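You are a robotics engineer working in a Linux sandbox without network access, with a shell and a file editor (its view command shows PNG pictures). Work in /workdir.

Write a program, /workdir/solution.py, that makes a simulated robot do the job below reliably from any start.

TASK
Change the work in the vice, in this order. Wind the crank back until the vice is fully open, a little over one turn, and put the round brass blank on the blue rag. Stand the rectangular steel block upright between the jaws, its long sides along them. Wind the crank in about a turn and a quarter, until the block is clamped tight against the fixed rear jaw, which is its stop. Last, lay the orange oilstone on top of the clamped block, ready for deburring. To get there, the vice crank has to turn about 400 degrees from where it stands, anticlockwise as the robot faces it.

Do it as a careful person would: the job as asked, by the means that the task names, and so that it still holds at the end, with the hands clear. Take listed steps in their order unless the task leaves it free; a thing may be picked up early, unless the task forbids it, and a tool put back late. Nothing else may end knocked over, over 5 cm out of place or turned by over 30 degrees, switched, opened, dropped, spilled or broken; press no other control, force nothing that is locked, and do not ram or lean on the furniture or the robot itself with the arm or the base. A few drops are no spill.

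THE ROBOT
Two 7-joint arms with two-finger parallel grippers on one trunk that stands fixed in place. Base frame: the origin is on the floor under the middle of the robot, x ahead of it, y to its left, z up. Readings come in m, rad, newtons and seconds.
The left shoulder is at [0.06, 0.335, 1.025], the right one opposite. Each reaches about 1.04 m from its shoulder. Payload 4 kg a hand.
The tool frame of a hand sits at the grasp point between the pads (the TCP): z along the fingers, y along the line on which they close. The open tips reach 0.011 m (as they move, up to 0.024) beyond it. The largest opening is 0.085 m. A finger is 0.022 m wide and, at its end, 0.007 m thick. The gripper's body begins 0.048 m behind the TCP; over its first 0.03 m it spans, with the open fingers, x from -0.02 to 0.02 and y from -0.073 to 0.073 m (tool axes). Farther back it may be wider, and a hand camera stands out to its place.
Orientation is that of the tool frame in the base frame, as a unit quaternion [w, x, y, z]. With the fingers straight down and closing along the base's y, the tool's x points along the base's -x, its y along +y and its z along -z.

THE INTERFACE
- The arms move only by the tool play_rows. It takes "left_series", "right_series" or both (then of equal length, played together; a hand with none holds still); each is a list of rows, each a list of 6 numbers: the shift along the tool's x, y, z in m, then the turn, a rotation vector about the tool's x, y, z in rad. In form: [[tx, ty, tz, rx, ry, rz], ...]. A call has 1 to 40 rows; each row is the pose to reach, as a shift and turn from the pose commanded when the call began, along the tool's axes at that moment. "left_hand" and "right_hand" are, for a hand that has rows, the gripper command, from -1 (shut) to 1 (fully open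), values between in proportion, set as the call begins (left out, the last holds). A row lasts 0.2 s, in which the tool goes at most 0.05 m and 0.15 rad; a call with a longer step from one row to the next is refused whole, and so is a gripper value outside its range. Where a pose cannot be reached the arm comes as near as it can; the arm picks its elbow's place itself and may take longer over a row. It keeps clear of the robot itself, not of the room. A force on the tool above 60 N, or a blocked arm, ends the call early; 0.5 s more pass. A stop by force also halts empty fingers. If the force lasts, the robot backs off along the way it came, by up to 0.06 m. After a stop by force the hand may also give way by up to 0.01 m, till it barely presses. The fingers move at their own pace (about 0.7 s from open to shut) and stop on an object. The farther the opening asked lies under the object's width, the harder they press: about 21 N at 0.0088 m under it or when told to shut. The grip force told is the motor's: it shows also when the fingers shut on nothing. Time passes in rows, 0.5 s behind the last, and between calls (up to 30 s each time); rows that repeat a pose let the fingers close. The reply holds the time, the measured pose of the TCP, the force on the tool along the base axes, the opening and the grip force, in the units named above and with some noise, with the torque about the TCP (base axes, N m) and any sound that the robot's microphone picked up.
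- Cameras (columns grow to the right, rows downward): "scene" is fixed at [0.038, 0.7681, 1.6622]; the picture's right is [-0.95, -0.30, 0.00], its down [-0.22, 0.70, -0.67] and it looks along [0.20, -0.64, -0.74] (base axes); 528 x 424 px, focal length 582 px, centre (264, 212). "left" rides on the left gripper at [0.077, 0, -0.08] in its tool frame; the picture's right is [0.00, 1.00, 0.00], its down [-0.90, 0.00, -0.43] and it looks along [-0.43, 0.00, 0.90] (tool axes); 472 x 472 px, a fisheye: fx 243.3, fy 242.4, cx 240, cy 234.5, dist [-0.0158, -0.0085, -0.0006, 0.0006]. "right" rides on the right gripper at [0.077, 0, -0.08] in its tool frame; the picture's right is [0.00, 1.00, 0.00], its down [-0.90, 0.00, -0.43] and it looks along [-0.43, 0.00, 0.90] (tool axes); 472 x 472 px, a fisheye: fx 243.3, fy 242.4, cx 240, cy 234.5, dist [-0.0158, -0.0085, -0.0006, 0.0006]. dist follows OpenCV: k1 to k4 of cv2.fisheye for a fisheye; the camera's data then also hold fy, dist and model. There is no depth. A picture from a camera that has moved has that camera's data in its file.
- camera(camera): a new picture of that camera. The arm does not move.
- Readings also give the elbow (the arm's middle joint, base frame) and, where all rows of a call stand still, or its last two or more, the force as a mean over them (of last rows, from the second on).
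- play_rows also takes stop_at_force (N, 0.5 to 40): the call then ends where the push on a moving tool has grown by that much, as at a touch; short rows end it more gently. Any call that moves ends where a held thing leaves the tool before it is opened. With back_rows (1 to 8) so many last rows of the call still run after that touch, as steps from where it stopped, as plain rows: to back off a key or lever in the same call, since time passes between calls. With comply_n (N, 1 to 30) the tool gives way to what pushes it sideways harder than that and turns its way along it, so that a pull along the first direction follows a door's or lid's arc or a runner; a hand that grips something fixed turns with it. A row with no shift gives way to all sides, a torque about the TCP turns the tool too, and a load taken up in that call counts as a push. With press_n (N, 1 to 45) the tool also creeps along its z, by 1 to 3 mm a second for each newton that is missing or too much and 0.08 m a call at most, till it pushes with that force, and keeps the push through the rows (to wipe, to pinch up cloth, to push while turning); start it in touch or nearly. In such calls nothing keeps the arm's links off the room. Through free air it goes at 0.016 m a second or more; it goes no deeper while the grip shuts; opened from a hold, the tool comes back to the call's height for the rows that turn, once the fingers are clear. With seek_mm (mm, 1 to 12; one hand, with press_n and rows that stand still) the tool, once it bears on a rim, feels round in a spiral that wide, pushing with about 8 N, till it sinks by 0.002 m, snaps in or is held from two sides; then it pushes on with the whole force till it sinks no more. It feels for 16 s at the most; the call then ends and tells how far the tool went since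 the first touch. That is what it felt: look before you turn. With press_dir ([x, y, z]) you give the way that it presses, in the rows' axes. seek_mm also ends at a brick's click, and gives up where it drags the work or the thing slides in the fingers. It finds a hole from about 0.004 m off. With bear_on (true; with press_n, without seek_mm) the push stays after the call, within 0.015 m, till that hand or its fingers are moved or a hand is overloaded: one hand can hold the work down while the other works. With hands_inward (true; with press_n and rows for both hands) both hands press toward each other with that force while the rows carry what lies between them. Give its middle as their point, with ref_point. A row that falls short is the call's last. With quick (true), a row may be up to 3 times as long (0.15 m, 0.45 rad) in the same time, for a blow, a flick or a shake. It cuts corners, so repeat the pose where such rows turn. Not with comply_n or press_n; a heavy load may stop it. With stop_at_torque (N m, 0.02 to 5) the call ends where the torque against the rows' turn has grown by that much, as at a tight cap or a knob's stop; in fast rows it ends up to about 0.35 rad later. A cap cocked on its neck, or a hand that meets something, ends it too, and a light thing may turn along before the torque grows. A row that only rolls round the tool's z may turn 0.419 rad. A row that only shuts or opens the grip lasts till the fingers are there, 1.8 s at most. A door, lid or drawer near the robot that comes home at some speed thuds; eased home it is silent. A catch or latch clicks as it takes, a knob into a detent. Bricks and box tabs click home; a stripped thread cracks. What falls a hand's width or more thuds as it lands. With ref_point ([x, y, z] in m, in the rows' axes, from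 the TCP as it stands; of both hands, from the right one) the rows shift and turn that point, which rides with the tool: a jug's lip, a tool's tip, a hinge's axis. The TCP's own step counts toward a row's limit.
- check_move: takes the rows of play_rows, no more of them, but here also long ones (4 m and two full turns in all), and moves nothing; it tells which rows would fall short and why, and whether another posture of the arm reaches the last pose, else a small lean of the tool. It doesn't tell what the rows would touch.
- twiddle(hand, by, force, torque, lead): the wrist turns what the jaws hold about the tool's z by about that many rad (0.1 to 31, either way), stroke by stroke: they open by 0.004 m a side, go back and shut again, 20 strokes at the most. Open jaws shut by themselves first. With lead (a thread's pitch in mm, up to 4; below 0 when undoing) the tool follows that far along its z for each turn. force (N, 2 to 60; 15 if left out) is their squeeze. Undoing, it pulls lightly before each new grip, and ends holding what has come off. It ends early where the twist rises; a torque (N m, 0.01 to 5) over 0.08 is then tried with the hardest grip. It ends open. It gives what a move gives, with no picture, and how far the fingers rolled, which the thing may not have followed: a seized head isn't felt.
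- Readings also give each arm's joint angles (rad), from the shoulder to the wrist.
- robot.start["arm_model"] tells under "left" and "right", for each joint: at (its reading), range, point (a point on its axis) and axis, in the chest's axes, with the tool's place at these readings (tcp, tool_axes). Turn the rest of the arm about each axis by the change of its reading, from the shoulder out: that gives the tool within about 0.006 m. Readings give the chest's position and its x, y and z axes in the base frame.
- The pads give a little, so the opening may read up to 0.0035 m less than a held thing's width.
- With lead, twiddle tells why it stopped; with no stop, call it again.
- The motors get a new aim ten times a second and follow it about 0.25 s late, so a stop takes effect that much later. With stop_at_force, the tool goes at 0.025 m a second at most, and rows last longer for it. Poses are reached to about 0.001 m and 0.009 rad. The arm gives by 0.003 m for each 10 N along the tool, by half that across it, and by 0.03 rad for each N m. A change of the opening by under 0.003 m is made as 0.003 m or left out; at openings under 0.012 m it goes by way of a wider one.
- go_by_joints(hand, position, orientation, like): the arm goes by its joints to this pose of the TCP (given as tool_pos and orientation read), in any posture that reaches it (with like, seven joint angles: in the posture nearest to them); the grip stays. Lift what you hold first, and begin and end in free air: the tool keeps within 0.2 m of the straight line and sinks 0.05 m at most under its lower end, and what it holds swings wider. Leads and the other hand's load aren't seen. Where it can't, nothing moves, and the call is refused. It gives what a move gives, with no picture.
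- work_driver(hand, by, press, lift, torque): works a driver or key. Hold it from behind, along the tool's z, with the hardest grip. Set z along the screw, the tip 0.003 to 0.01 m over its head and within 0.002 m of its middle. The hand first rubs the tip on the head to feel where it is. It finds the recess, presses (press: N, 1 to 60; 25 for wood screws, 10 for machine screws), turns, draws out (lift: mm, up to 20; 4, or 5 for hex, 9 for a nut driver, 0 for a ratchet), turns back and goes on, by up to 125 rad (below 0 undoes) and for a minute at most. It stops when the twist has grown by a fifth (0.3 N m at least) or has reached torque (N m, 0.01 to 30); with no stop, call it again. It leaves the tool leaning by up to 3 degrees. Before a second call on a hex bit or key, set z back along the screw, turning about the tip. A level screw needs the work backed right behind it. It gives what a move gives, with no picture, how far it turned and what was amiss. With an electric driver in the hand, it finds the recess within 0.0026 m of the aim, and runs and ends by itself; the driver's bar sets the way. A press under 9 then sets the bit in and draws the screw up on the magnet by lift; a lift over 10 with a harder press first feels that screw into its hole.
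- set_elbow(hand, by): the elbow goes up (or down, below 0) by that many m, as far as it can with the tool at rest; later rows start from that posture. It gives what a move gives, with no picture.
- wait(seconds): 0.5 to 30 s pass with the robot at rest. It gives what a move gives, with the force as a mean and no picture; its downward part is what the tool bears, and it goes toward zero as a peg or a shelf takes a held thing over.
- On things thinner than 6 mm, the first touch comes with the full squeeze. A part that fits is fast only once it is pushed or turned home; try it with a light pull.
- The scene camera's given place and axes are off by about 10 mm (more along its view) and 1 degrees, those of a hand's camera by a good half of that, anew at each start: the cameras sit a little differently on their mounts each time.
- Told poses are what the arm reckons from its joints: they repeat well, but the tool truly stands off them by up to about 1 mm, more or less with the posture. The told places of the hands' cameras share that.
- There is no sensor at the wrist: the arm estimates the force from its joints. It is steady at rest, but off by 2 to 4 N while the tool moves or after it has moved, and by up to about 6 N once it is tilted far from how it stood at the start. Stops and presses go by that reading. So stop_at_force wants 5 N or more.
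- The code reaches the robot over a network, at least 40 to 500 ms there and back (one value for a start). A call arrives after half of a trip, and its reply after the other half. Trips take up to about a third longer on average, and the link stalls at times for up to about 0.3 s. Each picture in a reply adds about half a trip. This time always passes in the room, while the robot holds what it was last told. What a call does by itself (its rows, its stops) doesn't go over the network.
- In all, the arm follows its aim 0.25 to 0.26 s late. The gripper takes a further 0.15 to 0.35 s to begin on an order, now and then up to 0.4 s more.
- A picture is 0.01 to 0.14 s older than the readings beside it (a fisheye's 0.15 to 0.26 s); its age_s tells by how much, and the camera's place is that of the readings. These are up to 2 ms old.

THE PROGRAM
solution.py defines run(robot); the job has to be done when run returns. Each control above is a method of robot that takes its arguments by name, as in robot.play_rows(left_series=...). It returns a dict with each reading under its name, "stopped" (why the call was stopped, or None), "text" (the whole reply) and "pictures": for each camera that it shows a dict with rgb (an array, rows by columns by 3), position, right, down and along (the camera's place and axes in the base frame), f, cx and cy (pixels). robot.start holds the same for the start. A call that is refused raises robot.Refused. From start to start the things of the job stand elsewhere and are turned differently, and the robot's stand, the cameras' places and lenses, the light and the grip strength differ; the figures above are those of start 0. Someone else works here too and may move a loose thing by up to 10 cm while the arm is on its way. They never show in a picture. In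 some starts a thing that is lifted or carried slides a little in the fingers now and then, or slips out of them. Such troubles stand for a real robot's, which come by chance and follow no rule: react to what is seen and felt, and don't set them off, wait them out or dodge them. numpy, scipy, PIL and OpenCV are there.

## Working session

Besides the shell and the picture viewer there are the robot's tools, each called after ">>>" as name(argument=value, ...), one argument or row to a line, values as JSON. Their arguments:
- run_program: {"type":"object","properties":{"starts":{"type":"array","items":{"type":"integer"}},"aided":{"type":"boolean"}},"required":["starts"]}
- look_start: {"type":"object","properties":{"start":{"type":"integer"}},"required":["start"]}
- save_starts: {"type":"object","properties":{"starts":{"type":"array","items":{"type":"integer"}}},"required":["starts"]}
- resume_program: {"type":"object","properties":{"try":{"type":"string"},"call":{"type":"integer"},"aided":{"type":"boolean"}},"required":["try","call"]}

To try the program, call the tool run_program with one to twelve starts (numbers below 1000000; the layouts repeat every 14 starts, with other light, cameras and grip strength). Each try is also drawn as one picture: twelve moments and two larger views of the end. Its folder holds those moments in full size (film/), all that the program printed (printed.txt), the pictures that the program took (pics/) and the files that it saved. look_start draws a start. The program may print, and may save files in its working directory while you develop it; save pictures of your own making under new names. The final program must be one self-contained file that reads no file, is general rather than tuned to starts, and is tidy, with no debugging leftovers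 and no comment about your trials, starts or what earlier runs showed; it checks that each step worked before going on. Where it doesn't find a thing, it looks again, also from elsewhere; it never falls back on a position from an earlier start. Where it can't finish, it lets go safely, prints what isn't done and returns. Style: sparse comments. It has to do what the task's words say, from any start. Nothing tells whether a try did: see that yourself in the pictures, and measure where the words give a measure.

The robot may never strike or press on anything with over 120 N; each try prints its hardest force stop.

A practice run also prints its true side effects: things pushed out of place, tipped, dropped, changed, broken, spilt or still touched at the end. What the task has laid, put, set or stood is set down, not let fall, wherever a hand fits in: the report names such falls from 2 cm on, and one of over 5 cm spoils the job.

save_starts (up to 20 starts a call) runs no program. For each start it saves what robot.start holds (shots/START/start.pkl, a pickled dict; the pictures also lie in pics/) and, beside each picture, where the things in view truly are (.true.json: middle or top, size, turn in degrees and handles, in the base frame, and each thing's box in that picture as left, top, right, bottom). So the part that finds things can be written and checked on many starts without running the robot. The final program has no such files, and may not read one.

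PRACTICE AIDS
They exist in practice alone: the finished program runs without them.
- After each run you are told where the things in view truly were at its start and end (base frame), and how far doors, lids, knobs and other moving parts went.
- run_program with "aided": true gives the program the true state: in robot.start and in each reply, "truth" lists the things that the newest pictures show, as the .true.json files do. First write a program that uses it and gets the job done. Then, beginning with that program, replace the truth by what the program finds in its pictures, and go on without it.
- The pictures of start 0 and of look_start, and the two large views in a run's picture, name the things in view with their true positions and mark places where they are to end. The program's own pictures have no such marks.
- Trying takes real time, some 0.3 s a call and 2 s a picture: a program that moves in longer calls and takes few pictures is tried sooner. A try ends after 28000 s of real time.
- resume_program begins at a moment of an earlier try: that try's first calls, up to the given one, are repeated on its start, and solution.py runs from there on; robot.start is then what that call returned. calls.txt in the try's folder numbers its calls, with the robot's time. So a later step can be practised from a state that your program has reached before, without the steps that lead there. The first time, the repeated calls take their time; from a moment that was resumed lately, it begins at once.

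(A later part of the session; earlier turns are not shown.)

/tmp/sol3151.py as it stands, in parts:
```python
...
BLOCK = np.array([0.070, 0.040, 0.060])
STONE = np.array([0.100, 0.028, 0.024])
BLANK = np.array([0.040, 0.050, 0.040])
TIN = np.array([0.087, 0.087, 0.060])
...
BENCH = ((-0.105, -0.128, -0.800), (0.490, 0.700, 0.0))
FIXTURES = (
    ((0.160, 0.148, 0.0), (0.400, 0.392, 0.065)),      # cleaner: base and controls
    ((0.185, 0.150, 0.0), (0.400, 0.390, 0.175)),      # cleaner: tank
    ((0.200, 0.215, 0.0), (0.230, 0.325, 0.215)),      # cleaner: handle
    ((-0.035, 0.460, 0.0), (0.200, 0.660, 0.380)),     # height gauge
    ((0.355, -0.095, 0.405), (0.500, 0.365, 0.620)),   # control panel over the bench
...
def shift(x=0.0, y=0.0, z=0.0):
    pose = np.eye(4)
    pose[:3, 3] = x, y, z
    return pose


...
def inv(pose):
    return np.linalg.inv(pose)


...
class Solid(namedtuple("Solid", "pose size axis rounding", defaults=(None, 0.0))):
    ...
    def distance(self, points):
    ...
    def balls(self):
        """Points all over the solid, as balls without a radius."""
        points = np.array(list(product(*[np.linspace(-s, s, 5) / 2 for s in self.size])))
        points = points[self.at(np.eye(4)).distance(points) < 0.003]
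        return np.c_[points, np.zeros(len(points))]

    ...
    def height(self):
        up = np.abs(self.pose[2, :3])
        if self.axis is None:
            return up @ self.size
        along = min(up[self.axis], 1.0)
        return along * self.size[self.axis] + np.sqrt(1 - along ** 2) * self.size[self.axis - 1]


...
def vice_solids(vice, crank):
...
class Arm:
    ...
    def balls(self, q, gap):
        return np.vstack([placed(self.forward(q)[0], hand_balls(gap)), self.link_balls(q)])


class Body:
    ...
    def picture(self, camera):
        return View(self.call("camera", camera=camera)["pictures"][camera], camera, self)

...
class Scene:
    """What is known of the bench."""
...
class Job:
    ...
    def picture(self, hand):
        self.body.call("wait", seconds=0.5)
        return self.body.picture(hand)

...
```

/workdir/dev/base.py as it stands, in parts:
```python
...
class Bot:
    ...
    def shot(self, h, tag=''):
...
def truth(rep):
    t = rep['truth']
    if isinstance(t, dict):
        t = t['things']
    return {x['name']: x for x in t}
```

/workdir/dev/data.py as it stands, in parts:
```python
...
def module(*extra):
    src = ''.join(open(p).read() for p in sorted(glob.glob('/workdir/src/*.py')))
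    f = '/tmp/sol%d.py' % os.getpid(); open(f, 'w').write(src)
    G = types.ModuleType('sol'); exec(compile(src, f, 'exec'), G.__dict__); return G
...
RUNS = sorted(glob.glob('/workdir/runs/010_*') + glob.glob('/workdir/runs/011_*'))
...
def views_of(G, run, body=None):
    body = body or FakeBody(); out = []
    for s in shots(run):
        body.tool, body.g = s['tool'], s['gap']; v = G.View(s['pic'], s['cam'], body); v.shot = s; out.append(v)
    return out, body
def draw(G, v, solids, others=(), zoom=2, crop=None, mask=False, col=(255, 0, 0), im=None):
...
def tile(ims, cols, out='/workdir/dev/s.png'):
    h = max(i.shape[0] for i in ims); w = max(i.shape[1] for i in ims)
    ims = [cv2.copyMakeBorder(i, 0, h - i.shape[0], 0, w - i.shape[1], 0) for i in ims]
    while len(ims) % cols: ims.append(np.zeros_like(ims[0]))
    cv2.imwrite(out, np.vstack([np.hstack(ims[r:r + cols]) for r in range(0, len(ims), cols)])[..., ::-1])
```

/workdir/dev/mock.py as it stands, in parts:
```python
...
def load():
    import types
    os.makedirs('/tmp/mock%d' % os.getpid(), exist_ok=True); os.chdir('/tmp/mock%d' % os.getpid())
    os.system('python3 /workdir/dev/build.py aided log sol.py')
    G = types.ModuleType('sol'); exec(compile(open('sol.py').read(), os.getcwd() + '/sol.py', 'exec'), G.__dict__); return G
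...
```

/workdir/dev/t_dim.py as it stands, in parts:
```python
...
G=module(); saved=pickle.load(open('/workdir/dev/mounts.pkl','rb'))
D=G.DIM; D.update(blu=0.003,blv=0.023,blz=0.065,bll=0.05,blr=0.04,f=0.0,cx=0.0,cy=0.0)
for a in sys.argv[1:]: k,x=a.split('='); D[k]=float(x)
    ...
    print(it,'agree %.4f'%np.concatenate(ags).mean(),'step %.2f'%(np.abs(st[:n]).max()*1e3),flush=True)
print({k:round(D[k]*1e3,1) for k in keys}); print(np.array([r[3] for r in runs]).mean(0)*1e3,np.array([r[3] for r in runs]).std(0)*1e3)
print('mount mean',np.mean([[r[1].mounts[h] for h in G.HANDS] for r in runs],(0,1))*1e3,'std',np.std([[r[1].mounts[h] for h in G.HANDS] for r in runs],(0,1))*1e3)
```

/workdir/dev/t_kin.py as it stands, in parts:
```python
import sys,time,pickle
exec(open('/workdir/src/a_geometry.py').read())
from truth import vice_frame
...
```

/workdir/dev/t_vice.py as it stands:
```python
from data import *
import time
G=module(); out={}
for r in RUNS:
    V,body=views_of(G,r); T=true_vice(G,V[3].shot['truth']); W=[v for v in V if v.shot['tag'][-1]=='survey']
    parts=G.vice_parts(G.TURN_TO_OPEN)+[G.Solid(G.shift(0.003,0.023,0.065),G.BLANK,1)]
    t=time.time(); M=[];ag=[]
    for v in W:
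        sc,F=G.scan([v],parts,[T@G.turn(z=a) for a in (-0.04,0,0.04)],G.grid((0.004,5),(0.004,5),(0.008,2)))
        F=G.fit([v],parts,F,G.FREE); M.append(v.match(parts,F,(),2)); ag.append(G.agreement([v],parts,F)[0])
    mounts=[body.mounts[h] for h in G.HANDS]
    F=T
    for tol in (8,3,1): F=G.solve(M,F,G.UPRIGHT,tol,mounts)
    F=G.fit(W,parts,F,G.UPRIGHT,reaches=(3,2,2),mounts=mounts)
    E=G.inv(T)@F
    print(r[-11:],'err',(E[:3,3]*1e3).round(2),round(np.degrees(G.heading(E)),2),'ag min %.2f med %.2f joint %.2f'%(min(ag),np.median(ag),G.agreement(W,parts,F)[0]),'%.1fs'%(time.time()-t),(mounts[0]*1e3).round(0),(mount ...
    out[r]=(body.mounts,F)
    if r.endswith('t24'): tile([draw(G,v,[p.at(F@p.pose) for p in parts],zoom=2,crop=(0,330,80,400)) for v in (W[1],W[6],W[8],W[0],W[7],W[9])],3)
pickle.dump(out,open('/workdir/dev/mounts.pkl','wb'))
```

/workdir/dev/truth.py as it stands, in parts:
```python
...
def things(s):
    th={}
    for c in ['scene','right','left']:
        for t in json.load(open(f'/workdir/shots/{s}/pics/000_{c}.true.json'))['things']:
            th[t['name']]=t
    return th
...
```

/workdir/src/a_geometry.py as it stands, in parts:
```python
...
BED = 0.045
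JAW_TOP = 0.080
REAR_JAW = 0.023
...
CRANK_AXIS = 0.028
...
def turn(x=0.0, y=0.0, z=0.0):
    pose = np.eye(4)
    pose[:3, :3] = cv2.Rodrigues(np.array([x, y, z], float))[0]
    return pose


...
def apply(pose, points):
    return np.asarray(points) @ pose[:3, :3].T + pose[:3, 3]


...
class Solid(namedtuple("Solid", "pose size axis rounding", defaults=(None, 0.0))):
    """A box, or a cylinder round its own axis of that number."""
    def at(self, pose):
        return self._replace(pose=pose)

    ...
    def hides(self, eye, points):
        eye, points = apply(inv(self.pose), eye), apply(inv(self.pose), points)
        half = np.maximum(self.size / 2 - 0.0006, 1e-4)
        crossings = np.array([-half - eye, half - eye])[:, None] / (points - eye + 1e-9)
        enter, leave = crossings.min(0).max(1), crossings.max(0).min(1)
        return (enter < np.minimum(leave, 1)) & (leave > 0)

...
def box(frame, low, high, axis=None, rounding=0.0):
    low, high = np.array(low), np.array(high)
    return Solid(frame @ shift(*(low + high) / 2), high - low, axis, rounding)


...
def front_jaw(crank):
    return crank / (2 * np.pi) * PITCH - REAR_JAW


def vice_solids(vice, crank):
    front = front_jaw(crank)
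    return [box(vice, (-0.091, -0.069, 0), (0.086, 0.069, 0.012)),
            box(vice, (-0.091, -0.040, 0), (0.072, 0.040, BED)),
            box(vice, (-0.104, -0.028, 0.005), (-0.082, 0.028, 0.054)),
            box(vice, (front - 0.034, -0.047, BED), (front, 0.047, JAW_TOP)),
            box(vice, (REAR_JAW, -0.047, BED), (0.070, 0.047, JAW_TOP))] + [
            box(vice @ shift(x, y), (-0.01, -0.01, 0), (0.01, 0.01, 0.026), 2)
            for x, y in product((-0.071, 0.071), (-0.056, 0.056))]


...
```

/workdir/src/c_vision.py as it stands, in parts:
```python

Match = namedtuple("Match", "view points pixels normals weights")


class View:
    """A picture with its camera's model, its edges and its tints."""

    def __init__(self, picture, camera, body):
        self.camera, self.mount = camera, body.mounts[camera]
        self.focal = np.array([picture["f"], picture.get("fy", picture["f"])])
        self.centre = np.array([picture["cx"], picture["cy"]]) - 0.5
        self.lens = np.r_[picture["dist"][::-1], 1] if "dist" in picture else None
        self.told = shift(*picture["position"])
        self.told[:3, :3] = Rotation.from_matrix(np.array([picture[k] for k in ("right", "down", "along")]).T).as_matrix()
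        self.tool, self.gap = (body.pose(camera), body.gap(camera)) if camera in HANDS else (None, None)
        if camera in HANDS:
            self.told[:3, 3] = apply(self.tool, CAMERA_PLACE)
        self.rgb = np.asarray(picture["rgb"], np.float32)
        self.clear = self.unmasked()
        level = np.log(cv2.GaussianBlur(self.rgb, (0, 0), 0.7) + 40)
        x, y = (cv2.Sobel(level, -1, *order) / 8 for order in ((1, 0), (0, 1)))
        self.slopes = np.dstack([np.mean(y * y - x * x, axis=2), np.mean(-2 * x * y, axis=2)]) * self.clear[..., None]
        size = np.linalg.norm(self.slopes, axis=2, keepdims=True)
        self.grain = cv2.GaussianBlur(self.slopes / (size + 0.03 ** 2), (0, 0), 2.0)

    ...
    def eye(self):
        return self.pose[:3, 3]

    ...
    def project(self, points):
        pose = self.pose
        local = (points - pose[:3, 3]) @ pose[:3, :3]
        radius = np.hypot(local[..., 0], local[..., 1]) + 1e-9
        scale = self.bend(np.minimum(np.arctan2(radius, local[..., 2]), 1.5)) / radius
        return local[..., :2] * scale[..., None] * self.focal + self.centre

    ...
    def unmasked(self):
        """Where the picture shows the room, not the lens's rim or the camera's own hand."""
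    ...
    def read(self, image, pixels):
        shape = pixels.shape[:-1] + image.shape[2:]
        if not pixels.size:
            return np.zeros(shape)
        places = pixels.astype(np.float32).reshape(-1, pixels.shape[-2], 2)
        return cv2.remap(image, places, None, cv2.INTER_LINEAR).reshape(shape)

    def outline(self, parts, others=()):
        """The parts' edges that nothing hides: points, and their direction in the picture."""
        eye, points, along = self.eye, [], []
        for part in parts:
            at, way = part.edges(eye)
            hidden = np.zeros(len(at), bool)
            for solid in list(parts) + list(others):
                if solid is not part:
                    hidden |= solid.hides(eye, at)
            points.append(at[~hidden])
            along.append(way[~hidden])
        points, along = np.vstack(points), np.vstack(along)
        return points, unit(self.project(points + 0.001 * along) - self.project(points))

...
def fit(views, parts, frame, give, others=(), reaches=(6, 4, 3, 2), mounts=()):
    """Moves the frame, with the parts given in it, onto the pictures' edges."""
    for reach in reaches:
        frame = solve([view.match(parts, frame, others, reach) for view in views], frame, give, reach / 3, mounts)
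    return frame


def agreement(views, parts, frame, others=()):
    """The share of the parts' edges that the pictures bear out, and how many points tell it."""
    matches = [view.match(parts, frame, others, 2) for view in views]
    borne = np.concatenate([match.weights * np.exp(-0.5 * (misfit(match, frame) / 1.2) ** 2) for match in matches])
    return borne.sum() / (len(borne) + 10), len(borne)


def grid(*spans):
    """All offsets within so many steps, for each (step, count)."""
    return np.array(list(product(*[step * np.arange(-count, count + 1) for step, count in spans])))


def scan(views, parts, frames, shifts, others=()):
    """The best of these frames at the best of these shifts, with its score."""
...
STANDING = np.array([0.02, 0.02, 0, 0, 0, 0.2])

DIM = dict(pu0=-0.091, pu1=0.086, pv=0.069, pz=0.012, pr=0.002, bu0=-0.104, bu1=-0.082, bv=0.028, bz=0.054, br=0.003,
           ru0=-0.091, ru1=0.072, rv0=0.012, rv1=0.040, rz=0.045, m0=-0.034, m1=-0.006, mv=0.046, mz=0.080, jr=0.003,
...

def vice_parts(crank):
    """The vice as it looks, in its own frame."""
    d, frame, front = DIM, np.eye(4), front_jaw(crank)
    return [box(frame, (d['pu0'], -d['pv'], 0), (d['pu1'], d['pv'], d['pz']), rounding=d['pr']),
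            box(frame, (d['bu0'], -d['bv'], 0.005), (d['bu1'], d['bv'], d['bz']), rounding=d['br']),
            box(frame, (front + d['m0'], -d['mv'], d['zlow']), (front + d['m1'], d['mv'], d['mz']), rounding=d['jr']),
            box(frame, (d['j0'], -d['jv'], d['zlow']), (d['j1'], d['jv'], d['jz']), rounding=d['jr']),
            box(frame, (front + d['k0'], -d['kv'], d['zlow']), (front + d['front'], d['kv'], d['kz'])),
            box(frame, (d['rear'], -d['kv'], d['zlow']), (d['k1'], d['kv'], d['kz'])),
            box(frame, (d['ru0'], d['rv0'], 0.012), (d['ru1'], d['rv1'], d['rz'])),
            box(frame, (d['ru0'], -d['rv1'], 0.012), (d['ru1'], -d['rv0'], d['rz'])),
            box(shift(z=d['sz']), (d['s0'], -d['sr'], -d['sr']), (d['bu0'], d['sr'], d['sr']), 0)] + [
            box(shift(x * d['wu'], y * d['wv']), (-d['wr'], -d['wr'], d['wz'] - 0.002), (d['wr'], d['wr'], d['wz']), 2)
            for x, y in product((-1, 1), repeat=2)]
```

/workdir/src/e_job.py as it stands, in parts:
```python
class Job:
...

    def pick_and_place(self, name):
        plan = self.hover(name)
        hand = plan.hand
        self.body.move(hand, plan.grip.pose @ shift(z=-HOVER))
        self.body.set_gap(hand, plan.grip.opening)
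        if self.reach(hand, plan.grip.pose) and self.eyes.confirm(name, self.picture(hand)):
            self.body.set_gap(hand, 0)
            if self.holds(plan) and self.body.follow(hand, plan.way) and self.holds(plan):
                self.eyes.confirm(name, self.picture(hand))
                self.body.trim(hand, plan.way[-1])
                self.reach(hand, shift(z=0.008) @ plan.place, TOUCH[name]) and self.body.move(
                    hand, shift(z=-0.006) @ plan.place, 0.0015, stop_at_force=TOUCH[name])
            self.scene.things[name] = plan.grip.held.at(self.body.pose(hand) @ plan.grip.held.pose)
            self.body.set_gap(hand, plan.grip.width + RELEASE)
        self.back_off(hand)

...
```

```bash
cd /workdir && python3 - <<'E'
p='src/c_vision.py'; s=open(p).read()
i=s.index('DIM = dict('); j=s.index('def vice_parts')
s=s[:i]+'''DIM = dict(pu0=-0.0936, pu1=0.0892, pv=0.071, pz=0.0103, pr=0.002, bu0=-0.1055, bu1=-0.0839, bv=0.0278, bz=0.049, br=0.003,
           ru0=-0.0928, ru1=0.070, rv0=0.0115, rv1=0.0403, rz=0.0441, m0=-0.0344, m1=-0.0074, mv=0.0452, mz=0.085, jr=0.003,
           j0=0.0302, j1=0.0687, jv=0.0453, jz=0.085, kv=0.0453, kz=0.085, k0=-0.008, k1=0.0305, wu=0.0714, wv=0.0571, wr=0.0107, wz=0.014, wc=-0.0019,
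           sr=0.0096, s0=-0.1355, front=-0.0004, rear=0.0235, zlow=0.046, sz=0.0288)


'''+s[j:]
s=s.replace("shift(x * d['wu'], y","shift(d['wc'] + x * d['wu'], y")
open(p,'w').write(s)
E
sed -i "s/print({k:round(D\[k\]\*1e3,1) for k in keys})/print({k:round(float(D[k])*1e3,1) for k in keys})/; s/blu=0.003,blv=0.023,/blu=0.0028,blv=0.0235,/" dev/t_dim.py
sed -i "s/W=\[v for v in V if v.shot/W=[v for v in V[3:] if v.shot/" dev/t_vice.py
export OMP_NUM_THREADS=1 OPENBLAS_NUM_THREADS=1; python3 dev/t_vice.py | cut -c1-90; python3 dev/t_dim.py jr=0.002 br=0.002 pr=0.001 > /tmp/b.txt & python3 dev/t_dim.py | tail -4; wait; tail -4 /tmp/b.txt | head -2
```

```text
/010_start2 err [1.22 0.21 0.41] 0.1 ag min 0.70 med 0.73 joint 0.72 2.7s [ 2.  6. -7. -1.
/010_start7 err [ 0.68 -0.16  0.12] 0.06 ag min 0.72 med 0.74 joint 0.74 2.7s [-1.  2. -6.
011_start14 err [ 0.56 -0.13  0.77] 0.03 ag min 0.69 med 0.73 joint 0.72 2.5s [  3.   3. -
011_start15 err [ 0.48  0.69 -0.19] -0.01 ag min 0.70 med 0.74 joint 0.73 2.5s [ -2.  -3. 
011_start17 err [ 1.85  0.37 -0.36] -0.03 ag min 0.71 med 0.73 joint 0.68 2.5s [ 3. -1. -6
011_start18 err [0.45 0.29 0.05] 0.16 ag min 0.71 med 0.73 joint 0.74 2.5s [-2.  6. -2.  4
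011_start19 err [ 1.03 -0.23  0.75] 0.0 ag min 0.71 med 0.76 joint 0.75 2.4s [ 4.  4. -1. 
011_start20 err [ 0.86 -0.18  0.37] -0.06 ag min 0.72 med 0.73 joint 0.74 2.5s [ -2.   4. 
011_start22 err [ 1.45  0.25 -0.59] 0.11 ag min 0.68 med 0.73 joint 0.71 2.5s [ 1. -2. -6.
011_start23 err [1.41 0.02 0.3 ] 0.3 ag min 0.69 med 0.72 joint 0.70 2.4s [ 0.  3.  5.  4.
011_start24 err [ 1.35  0.59 -0.05] 0.05 ag min 0.71 med 0.75 joint 0.74 2.3s [ -1.   6. -
011_start25 err [0.76 0.63 0.65] -0.09 ag min 0.68 med 0.72 joint 0.72 2.3s [ -2.  -4.  11
011_start26 err [ 0.63  1.07 -0.02] 0.32 ag min 0.71 med 0.74 joint 0.68 2.5s [ -3.   2. -
011_start27 err [ 0.42  0.3  -0.02] 0.03 ag min 0.67 med 0.69 joint 0.71 2.5s [ 2.  3. -1.
5 agree 0.7244 step 0.12
{'pu0': -92.2, 'pu1': 89.6, 'pv': 70.5, 'pz': 10.4, 'bu0': -104.1, 'bu1': -82.5, 'bv': 27.6, 'bz': 48.8, 'ru0': -91.4, 'rv0': 11.4, 'rv1': 40.0, 'rz': 44.0, 'm0': -33.3, 'm1': -5.9, 'mv': 45.0, 'mz': 84.6, 'j0': 30.9, 'j1': 69.1, 'jv': 45.1, 'jz': 84.7, 'kv': 44.9, 'kz': 84.9, 'k0': -7.3, 'k1': 31.1, 'wu': 70.9, 'wv': 56.7, 'wr': 10.6, 'wz': 14.2, 'wc': -1.2, 'sr': 9.8, 's0': -133.8, 'front': 0.6, 'rear': 24.2, 'zlow': 46.6, 'sz': 28.9, 'blu': 3.7, 'blv': 23.4, 'blz': 64.9, 'bll': 50.1, 'blr': 40.0}
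[-0.12783819  0.16892517  0.00433958  0.          0.          0.40097207] [0.38892681 0.33535946 0.25284663 0.         0.         0.60596743]
mount mean [ 0.90734926  1.25053298 -3.20911364  1.95670746 -1.7903804   0.27569879] std [2.17448625 3.49102142 7.55201189 7.22266214 6.35422545 5.51901666]
5 agree 0.7223 step 0.10
{'pu0': -92.1, 'pu1': 89.5, 'pv': 70.5, 'pz': 9.9, 'bu0': -104.0, 'bu1': -82.6, 'bv': 27.5, 'bz': 48.3, 'ru0': -91.5, 'rv0': 11.4, 'rv1': 40.1, 'rz': 44.0, 'm0': -33.2, 'm1': -6.1, 'mv': 44.8, 'mz': 84.2, 'j0': 31.0, 'j1': 69.0, 'jv': 44.9, 'jz': 84.3, 'kv': 44.9, 'kz': 84.9, 'k0': -7.3, 'k1': 31.1, 'wu': 70.9, 'wv': 56.8, 'wr': 10.6, 'wz': 14.2, 'wc': -1.2, 'sr': 9.7, 's0': -133.8, 'front': 0.6, 'rear': 24.2, 'zlow': 46.9, 'sz': 29.0, 'blu': 3.7, 'blv': 23.4, 'blz': 64.9, 'bll': 50.2, 'blr': 40.0}
```

```bash
cd /workdir && python3 - <<'E'
p='src/c_vision.py'; s=open(p).read()
i=s.index('DIM = dict(')
s=s[:i]+'''
def vice_parts(crank):
    """The vice as it looks, in its own frame."""
    frame, jaw = np.eye(4), shift(front_jaw(crank))
    return [box(frame, (-0.0925, -0.0705, 0), (0.089, 0.0705, 0.0104), rounding=0.002),
            box(frame, (-0.1045, -0.0276, 0.005), (-0.083, 0.0276, 0.0488), rounding=0.003),
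            box(jaw, (-0.0337, -0.045, 0.0466), (-0.0063, 0.045, JAW_TOP), rounding=0.003),
            box(jaw, (-0.0077, -0.045, 0.0466), (0, 0.045, JAW_TOP)),
            box(frame, (0.0305, -0.045, 0.0466), (0.0687, 0.045, JAW_TOP), rounding=0.003),
            box(frame, (0.0235, -0.045, 0.0466), (0.0306, 0.045, JAW_TOP)),
            box(frame, (-0.092, 0.0114, 0.012), (0.070, 0.040, 0.044)),
            box(frame, (-0.092, -0.040, 0.012), (0.070, -0.0114, 0.044)),
            box(shift(z=CRANK_AXIS), (-0.134, -0.0098, -0.0098), (-0.1045, 0.0098, 0.0098), 0)] + [
            box(shift(x, y), (-0.0106, -0.0106, 0.012), (0.0106, 0.0106, 0.014), 2)
            for x, y in product((-0.0726, 0.0694), (-0.0567, 0.0567))]
'''
open(p,'w').write(s)
p='src/a_geometry.py'; s=open(p).read()
s=s.replace("JAW_TOP = 0.080","JAW_TOP = 0.085")
s=s.replace("(-0.091, -0.069, 0), (0.086, 0.069, 0.012)","(-0.093, -0.071, 0), (0.089, 0.071, 0.011)").replace("(-0.104, -0.028, 0.005), (-0.082, 0.028, 0.054)","(-0.105, -0.028, 0.005), (-0.083, 0.028, 0.050)")
s=s.replace("-0.047, BED","-0.046, BED").replace("0.047, JAW_TOP","0.046, JAW_TOP")
open(p,'w').write(s)
E
export OMP_NUM_THREADS=1 OPENBLAS_NUM_THREADS=1; python3 dev/t_vice.py | cut -c1-80 | tail -4
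cat >> dev/data.py <<'E'
NAMES = {"blank": "short brass blank", "block": "milled steel block", "stone": "oilstone", "tin": "scrap tin"}
def true_solid(G, truth, name):
    t = truth.get(NAMES[name])
    if t is None: return None
    pose = G.shift(*t["centre"]) @ G.turn(z=np.radians(t["yaw"]))
    return G.Solid(pose, *{"blank": (G.BLANK, 1), "tin": (G.TIN, 2), "block": (G.BLOCK,), "stone": (G.STONE,)}[name])
def calibrated(G, r):
    V, body = views_of(G, r); m, F = pickle.load(open('/workdir/dev/mounts.pkl', 'rb'))[r]
    for h in G.HANDS: body.mounts[h][:] = m[h]
    return V, body, F
def crank_of(v): return np.radians(v.shot['truth']['vice crank']['now'])
E
cat > dev/t_col.py <<'E'
from data import *
G=module(); R={k:[] for k in ('wood','blank','block','stone','rag','paint','tin')}; A=[]
def tint(rgb): L=np.log(rgb+10); return np.c_[L[:,0]-L[:,1],L[:,1]-L[:,2],L[:,1]]
for r in RUNS:
    V,body,F=calibrated(G,r)
    for v in V[3:]:
        tr=v.shot['truth']; th={n:true_solid(G,tr,n) for n in NAMES}; th={n:s for n,s in th.items() if s}
        occ=[p.at(F@p.pose) for p in G.vice_parts(crank_of(v))]+[G.box(F,*c) for c in G.FIXTURES]
        img=cv2.GaussianBlur(v.rgb,(0,0),1)
        def samp(P,skip=None):
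            ok=v.read(v.clear,v.project(P))>.99
            for s in occ+[s for n,s in th.items() if n!=skip]: ok&=~s.hides(v.eye,P)
            return tint(v.read(img,v.project(P[ok])))
        w=samp(G.apply(F,G.grid((0.02,13),(0.02,5),(0,0))+(0.18,0,0.001)))
        if len(w)<20: continue
        m=np.median(w,0); A.append(m); R['wood'].append(w-m)
        for n,s in th.items():
            P=G.grid((s.size[0]/7,2),(s.size[1]/7,2),(0,0)); P[:,2]=s.size[2]/2 if n!='blank' else np.sqrt(0.02**2-P[:,0]**2)
            R[n].append(samp(G.apply(s.pose,P),n)-m)
        R['rag'].append(samp(G.grid((0.02,3),(0.02,3),(0,0))+tr['blue rag']['centre'])-m)
        R['paint'].append(samp(G.apply(F,G.grid((0.005,2),(0.01,3),(0,0))+(0.05,0,0.086)))-m)
np.set_printoptions(precision=2,suppress=True,linewidth=150)
print('wood abs',np.percentile(A,[0,5,50,95,100],axis=0).T)
im=np.zeros((700,700,3),np.uint8)
for (k,x),c in zip(R.items(),[(200,160,110),(255,255,0),(255,255,255),(255,60,0),(0,100,255),(0,255,255),(0,255,0)]):
    x=np.vstack(x); print(k,len(x),*np.percentile(x,[1,10,50,90,99],axis=0).T)
    for p in x[np.random.permutation(len(x))[:3000]]: cv2.circle(im,(int(400+p[0]*300),int(350-p[1]*300)),1,c,-1)
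cv2.imwrite('/workdir/dev/s.png',im[...,::-1])
E
python3 dev/t_col.py
```

```text
011_start24 err [ 0.78  0.58 -0.33] 0.11 ag min 0.71 med 0.74 joint 0.74 2.5s [ 
011_start25 err [0.17 0.6  0.37] -0.06 ag min 0.67 med 0.72 joint 0.72 2.4s [ -2
011_start26 err [ 0.06  1.12 -0.19] 0.37 ag min 0.71 med 0.73 joint 0.67 2.5s [ 
011_start27 err [-0.14  0.34 -0.23] 0.1 ag min 0.66 med 0.69 joint 0.70 2.4s [2.
wood abs [[0.11 0.14 0.19 0.23 0.25]
 [0.18 0.22 0.28 0.37 0.39]
 [4.5  4.72 4.92 5.09 5.21]]
wood 40166 [-0.1  -0.03  0.    0.02  0.05] [-0.19 -0.08  0.    0.04  0.08] [-0.78 -0.27  0.    0.19  0.36]
blank 6952 [-0.2  -0.11 -0.    0.02  0.04] [-0.23 -0.    0.28  0.35  0.39] [-0.9  -0.58 -0.08  0.46  0.71]
block 5599 [-0.2  -0.19 -0.18 -0.16 -0.13] [-0.32 -0.31 -0.28 -0.24 -0.22] [-0.61 -0.36 -0.08  0.55  0.7 ]
stone 6334 [0.09 0.2  0.22 0.24 0.26] [-0.12  0.01  0.04  0.08  0.11] [-0.88 -0.39 -0.14  0.    0.16]
rag 10153 [-0.48 -0.47 -0.41 -0.33 -0.2 ] [-0.63 -0.6  -0.55 -0.49 -0.33] [-0.71 -0.05  0.14  0.26  0.39]
paint 10719 [-0.29 -0.28 -0.27 -0.23 -0.17] [-0.41 -0.4  -0.38 -0.33 -0.27] [-0.96 -0.43 -0.14  0.02  0.22]
tin 4255 [-0.29 -0.28 -0.24 -0.17 -0.  ] [-0.43 -0.41 -0.38 -0.3  -0.15] [-1.38 -1.06 -0.81 -0.48  0.09]
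```

View /workdir/dev/s.png

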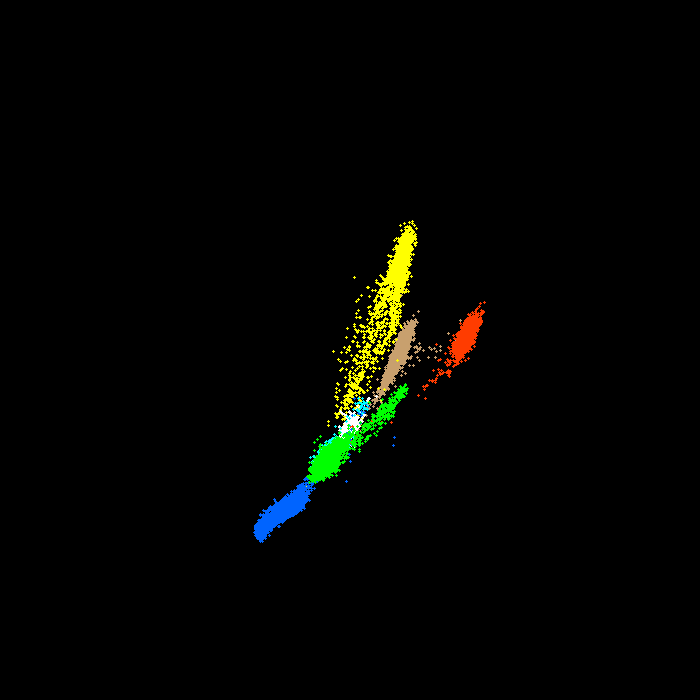

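```bash
cd /workdir && python3 - <<'E'
p='src/c_vision.py'; s=open(p).read()
s=s.replace('''        self.rgb = np.asarray(picture["rgb"], np.float32)
        self.clear = self.unmasked()
        level = np.log(cv2.GaussianBlur(self.rgb, (0, 0), 0.7) + 40)
''','''        self.rgb = np.asarray(picture["rgb"], np.float32)
        self.clear, self.tint = self.unmasked(), tints(self.rgb)
        level = np.log(cv2.GaussianBlur(self.rgb, (0, 0), 0.7) + 40)
''')
s=s.replace('''Match = namedtuple("Match", "view points pixels normals weights")
''','''Match = namedtuple("Match", "view points pixels normals weights")

# Tints as log(red / green) and log(green / blue), with their spread; all but the wood's are relative to it.
WOOD = (0.19, 0.29)
TINTS = {"blank": ((0.0, 0.30), (0.06, 0.11)), "block": ((-0.18, -0.28), (0.05, 0.07)),
         "stone": ((0.22, 0.04), (0.06, 0.10)), "tin": ((-0.24, -0.36), (0.07, 0.10)),
         "rag": ((-0.43, -0.56), (0.08, 0.11))}


def tints(rgb):
    tint = -np.diff(np.log(cv2.GaussianBlur(rgb, (0, 0), 1.0) + 10), axis=2)
    samples, wood = tint[::3, ::3].reshape(-1, 2), np.float32(WOOD)
    for width in (0.12, 0.09, 0.06):
        near = samples[np.linalg.norm(samples - wood, axis=1) < width]
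        wood = np.median(near, axis=0) if len(near) > 300 else wood
    return tint - wood
''')
s=s.replace('''    def outline(self, parts, others=()):''','''    def likeness(self, name):
        tint, spread = np.float32(TINTS[name])
        return np.exp(-0.5 * np.sum(((self.tint - tint) / spread) ** 2, axis=2)) * self.clear

    def sees(self, points, others):
        seen = self.read(self.clear, self.project(points[:, None]))[:, 0] > 0.99
        for solid in others:
            seen[seen] = ~solid.hides(self.eye, points[seen])
        return seen

    def outline(self, parts, others=()):''')
s+='''

def tinted(views, name, points, others):
    """How much each of the points looks like the thing, and in how many of the views it shows."""
    total, count = np.zeros(len(points)), np.zeros(len(points))
    for view in views:
        seen = view.sees(points, others)
        total[seen] += view.read(view.likeness(name), view.project(points[seen, None]))[:, 0]
        count += seen
    return total / np.maximum(count, 1), count


def peaks(heat, count, radius):
    heat, found = heat.copy(), []
    while len(found) < count and heat.max() > 0.12:
        found.append(np.unravel_index(heat.argmax(), heat.shape))
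        cv2.circle(heat, (int(found[-1][1]), int(found[-1][0])), radius, 0, -1)
    return found


SHAPES = {"blank": Solid(np.eye(4), BLANK, 1), "block": Solid(np.eye(4), BLOCK),
          "stone": Solid(np.eye(4), STONE), "tin": Solid(np.eye(4), TIN, 2)}
POSTURES = {"blank": (np.eye(4), turn(x=np.pi / 2)), "block": (np.eye(4), turn(x=np.pi / 2), turn(y=np.pi / 2)),
            "stone": (np.eye(4), turn(x=np.pi / 2)), "tin": (np.eye(4),)}
CELL = 0.005


class Eyes:
    """Brings the scene up to date from pictures."""

    def __init__(self, scene):
        self.scene = scene

    def screens(self, name):
        """What may stand between a camera and the thing."""
        scene = self.scene
        return ([part.at(scene.vice @ part.pose) for part in vice_parts(scene.crank)[:8]]
                + [box(scene.vice, *corners) for corners in FIXTURES[:5]]
                + [thing for each, thing in scene.things.items() if each != name])

    def bench(self):
        (left, near, _), (right, far, _) = BENCH
        x, y = np.meshgrid(np.arange(left, right, CELL), np.arange(near, far, CELL), indexing="ij")
        return apply(self.scene.vice, np.dstack([x, y, 0 * x]))

    def ground(self, name):
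        """The points all over the bench on which the thing would come to lie."""
        points = self.bench()
        supports = vice_solids(self.scene.vice, self.scene.crank)[:5]
        for solid in supports + [thing for each, thing in self.scene.things.items() if each not in (name, "tin")]:
            over = solid.distance(points * (1, 1, 0) + (0, 0, solid.pose[2, 3])) < 0.002
            points[over, 2] = np.maximum(points[over, 2], solid.pose[2, 3] + solid.height() / 2)
        return points

    def merit(self, name, views, thing, others):
        edges, count = agreement(views, [thing], np.eye(4), others)
        points = thing.at(np.eye(4)).balls()[:, :3] * 0.8
        points = apply(thing.pose, points)
        points = points[points[:, 2] > points[:, 2].max() - 0.006]
        points[:, 2] += thing.pose[2, 3] + thing.height() / 2 - points[:, 2].max()
        tint, shown = tinted(views, name, points, others)
        return edges, tint @ shown / (shown.sum() + 1), count

    def candidates(self, name, views, others):
        ground = self.ground(name)
        for posture in POSTURES[name]:
            shape = SHAPES[name].at(posture)
            heat, _ = tinted(views, name, ground.reshape(-1, 3) + (0, 0, shape.height()), others)
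            heat = cv2.GaussianBlur(heat.reshape(ground.shape[:2]), (0, 0), shape.size.min() / 3 / CELL)
            round_ = shape.axis is not None and abs(posture[2, shape.axis]) > 0.5
            for cell in peaks(heat, 4, 8):
                middle = shift(*ground[cell]) @ shift(z=shape.height() / 2)
                frames = [middle @ turn(z=yaw) for yaw in np.radians(np.arange(0, 1 if round_ else 180, 7.5))]
                _, frame = scan(views, [shape], frames, grid((0.003, 7), (0.003, 7), (0, 0)), others)
                yield shape.at(fit(views, [shape], frame, STANDING, others) @ posture)
'''
open(p,'w').write(s)
E
cat > dev/t_find.py <<'E'
from data import *
import time
G=module(); part=int(sys.argv[1]); rows=[]
def err(G,a,b):
    E=G.inv(b.pose)@a.pose; ang=np.degrees(np.arccos(min(1,np.abs(np.diag(E)[:3]).min() if a.axis is None else abs(E[a.axis,a.axis]))))
    return np.linalg.norm(E[:3,3])*1e3,ang
for r in RUNS[part::2]:
    V,body,F=calibrated(G,r); sc=G.Scene(); sc.vice=F; eyes=G.Eyes(sc)
    jobs=[(n,list(range(3,16)),'stock') for n in NAMES]
    for i,v in enumerate(V[16:],16):
        tr=v.shot['truth']; tag=v.shot['tag'][-1]
        if v.gap<0.05 or (tag=='pick_and_place' and V[i-1].shot['tag'][-1]==tag): continue
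        for n in ('blank','block','stone'):
            s=true_solid(G,tr,n)
            if np.linalg.norm(s.pose[:3,3]-v.tool[:3,3])<0.2: jobs.append((n,[i],tag))
    for n,idx,tag in jobs:
        W=[V[i] for i in idx]
        if tag=='stock':
            s=true_solid(G,W[-1].shot['truth'],n); W=sorted(W,key=lambda v:np.linalg.norm(v.project(s.pose[:3,3])-(240,170)))[:3]
        tr=V[idx[-1]].shot['truth']; sc.crank=crank_of(V[idx[-1]]); th={k:true_solid(G,tr,k) for k in NAMES}; sc.things={k:s for k,s in th.items() if s}
        oth=eyes.screens(n); t=time.time(); C=[(eyes.merit(n,W,c,oth),err(G,c,th[n]),c) for c in eyes.candidates(n,W,oth)]
        base=G.shift(*th[n].pose[:3,3]); tf=th[n].at(G.fit(W,[th[n].at(G.inv(base)@th[n].pose)],base,G.STANDING,oth)@G.inv(base)@th[n].pose)
        rows.append(dict(run=r,name=n,idx=[V.index(v) for v in W],tag=tag,true=(eyes.merit(n,W,tf,oth),err(G,tf,th[n])),c=[(m,e,c.pose) for m,e,c in C],t=time.time()-t,dist=np.linalg.norm(th[n].pose[:3,3]-W[0].tool[:3,3])))
pickle.dump(rows,open('/tmp/find%d.pkl'%part,'wb'))
E
export OMP_NUM_THREADS=1 OPENBLAS_NUM_THREADS=1; time (python3 dev/t_find.py 0 & python3 dev/t_find.py 1; wait)
```

```text
real	1m29.333s
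user	2m53.958s
sys	0m0.930s
```

```bash
cd /workdir && cat > dev/r_find.py <<'E'
import pickle,numpy as np
R=pickle.load(open('/tmp/find0.pkl','rb'))+pickle.load(open('/tmp/find1.pkl','rb'))
np.set_printoptions(precision=2,suppress=True,linewidth=170)
good=lambda e:e[0]<5 and e[1]<5
for n in ('blank','block','stone','tin'):
    for tag in ('stock','hover','pick_and_place','look_at'):
        X=[r for r in R if r['name']==n and r['tag']==tag]
        if not X: continue
        T=np.array([[*r['true'][0],*r['true'][1]] for r in X]); Fa=np.array([max([m[:2] for m,e,_ in r['c'] if e[0]>10 or e[1]>15]+[(0,0)],key=lambda m:m[0]*(.3+m[1])) for r in X])
        hit=sum(any(good(e) for m,e,_ in r['c']) for r in X); top=sum(bool(r['c']) and good(max(r['c'],key=lambda c:c[0][0]*(.3+c[0][1]))[1]) for r in X)
        print('%-5s %-7s n=%d hit %d top %d'%(n,tag[:7],len(X),hit,top),'edge',np.percentile(T[:,0],[0,10,50]),'tint',np.percentile(T[:,1],[0,10,50]),'cnt',np.percentile(T[:,2],[0,50]),'err',np.percentile(T[:,3],[50,100]),'false',Fa[np.argmax(Fa[:,0]*(.3+Fa[:,1]))],'t %.1f'%np.mean([r['t'] for r in X]))
E
python3 dev/r_find.py
```

```text
blank stock   n=14 hit 13 top 13 edge [0.49 0.61 0.71] tint [0.55 0.55 0.61] cnt [112.  133.5] err [0.5  1.69] false [0.56 0.7 ] t 0.5
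blank hover   n=17 hit 6 top 6 edge [0.55 0.65 0.68] tint [0.44 0.52 0.54] cnt [36. 38.] err [1.34 4.17] false [0.56 0.5 ] t 0.1
blank pick_an n=18 hit 15 top 15 edge [0.48 0.52 0.6 ] tint [0.   0.39 0.56] cnt [25. 30.] err [3.05 4.87] false [0.5  0.62] t 0.2
blank look_at n=15 hit 15 top 15 edge [0.65 0.66 0.68] tint [0.69 0.76 0.83] cnt [54. 54.] err [0.6  2.74] false [0.44 0.51] t 0.1
block stock   n=14 hit 4 top 4 edge [0.51 0.55 0.68] tint [0.66 0.76 0.85] cnt [152. 325.] err [1.17 3.37] false [0.49 0.9 ] t 2.1
block hover   n=32 hit 17 top 17 edge [0.15 0.46 0.71] tint [0.21 0.65 0.91] cnt [28. 94.] err [1.26 3.84] false [0.61 0.92] t 0.7
block pick_an n=36 hit 18 top 16 edge [0.  0.  0.5] tint [0.   0.   0.74] cnt [ 0.  87.5] err [1.01 5.08] false [0.55 0.93] t 0.7
block look_at n=46 hit 28 top 28 edge [0.46 0.65 0.71] tint [0.01 0.06 0.9 ] cnt [37. 54.] err [0.71 2.14] false [0.63 0.92] t 0.7
stone stock   n=14 hit 14 top 14 edge [0.57 0.59 0.66] tint [0.75 0.77 0.87] cnt [136.  217.5] err [1.19 4.29] false [0.61 0.85] t 1.2
stone hover   n=23 hit 21 top 21 edge [0.61 0.63 0.69] tint [0.81 0.87 0.94] cnt [64. 83.] err [1.18 4.57] false [0.56 0.94] t 0.3
stone pick_an n=38 hit 25 top 25 edge [0.   0.52 0.66] tint [0.   0.7  0.89] cnt [ 0.  81.5] err [1.79 6.57] false [0.58 0.91] t 0.3
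stone look_at n=16 hit 16 top 16 edge [0.67 0.72 0.74] tint [0.82 0.87 0.92] cnt [64. 64.] err [0.73 2.35] false [0.57 0.83] t 0.3
tin   stock   n=14 hit 14 top 14 edge [0.49 0.53 0.56] tint [0.68 0.69 0.71] cnt [301.  335.5] err [1.13 2.47] false [0.34 0.74] t 0.3
```

```bash
cd /workdir && cat > dev/v_find.py <<'E'
from data import *
G=module()
R=pickle.load(open('/tmp/find0.pkl','rb'))+pickle.load(open('/tmp/find1.pkl','rb'))
good=lambda e:e[0]<5 and e[1]<5
ims=[]
for spec in sys.argv[1:]:
    n,tag,k=spec.split(':')
    X=[r for r in R if r['name']==n and r['tag'].startswith(tag) and not (r['c'] and good(max(r['c'],key=lambda c:c[0][0]*(.3+c[0][1]))[1]))]
    for r in X[::max(1,len(X)//int(k))][:int(k)]:
        V,body,F=calibrated(G,r['run']); v=V[r['idx'][0]]; s=true_solid(G,V[max(r['idx'])].shot['truth'],n)
        im=draw(G,v,[s],zoom=1,mask=True,col=(0,255,0))
        C=sorted(r['c'],key=lambda c:-c[0][0]*(.3+c[0][1]))
        for c,col in zip(C,((255,0,0),(255,0,255))): draw(G,v,[s.at(c[2])],zoom=1,im=im,col=col)
        cv2.putText(im,'%s %s %s'%(r['run'][-7:],r['idx'][0],np.round(r['true'][0],2)),(5,440),0,0.55,(0,255,0),1)
        if C: cv2.putText(im,'%s %s'%(np.round(C[0][0],2),np.round(C[0][1],1)),(5,462),0,0.55,(255,80,80),1)
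        ims.append(im)
tile(ims,4)
E
python3 dev/v_find.py block:stock:3 block:hover:3 block:look:2 blank:hover:2 block:pick:2
```

```text
(no output)
```

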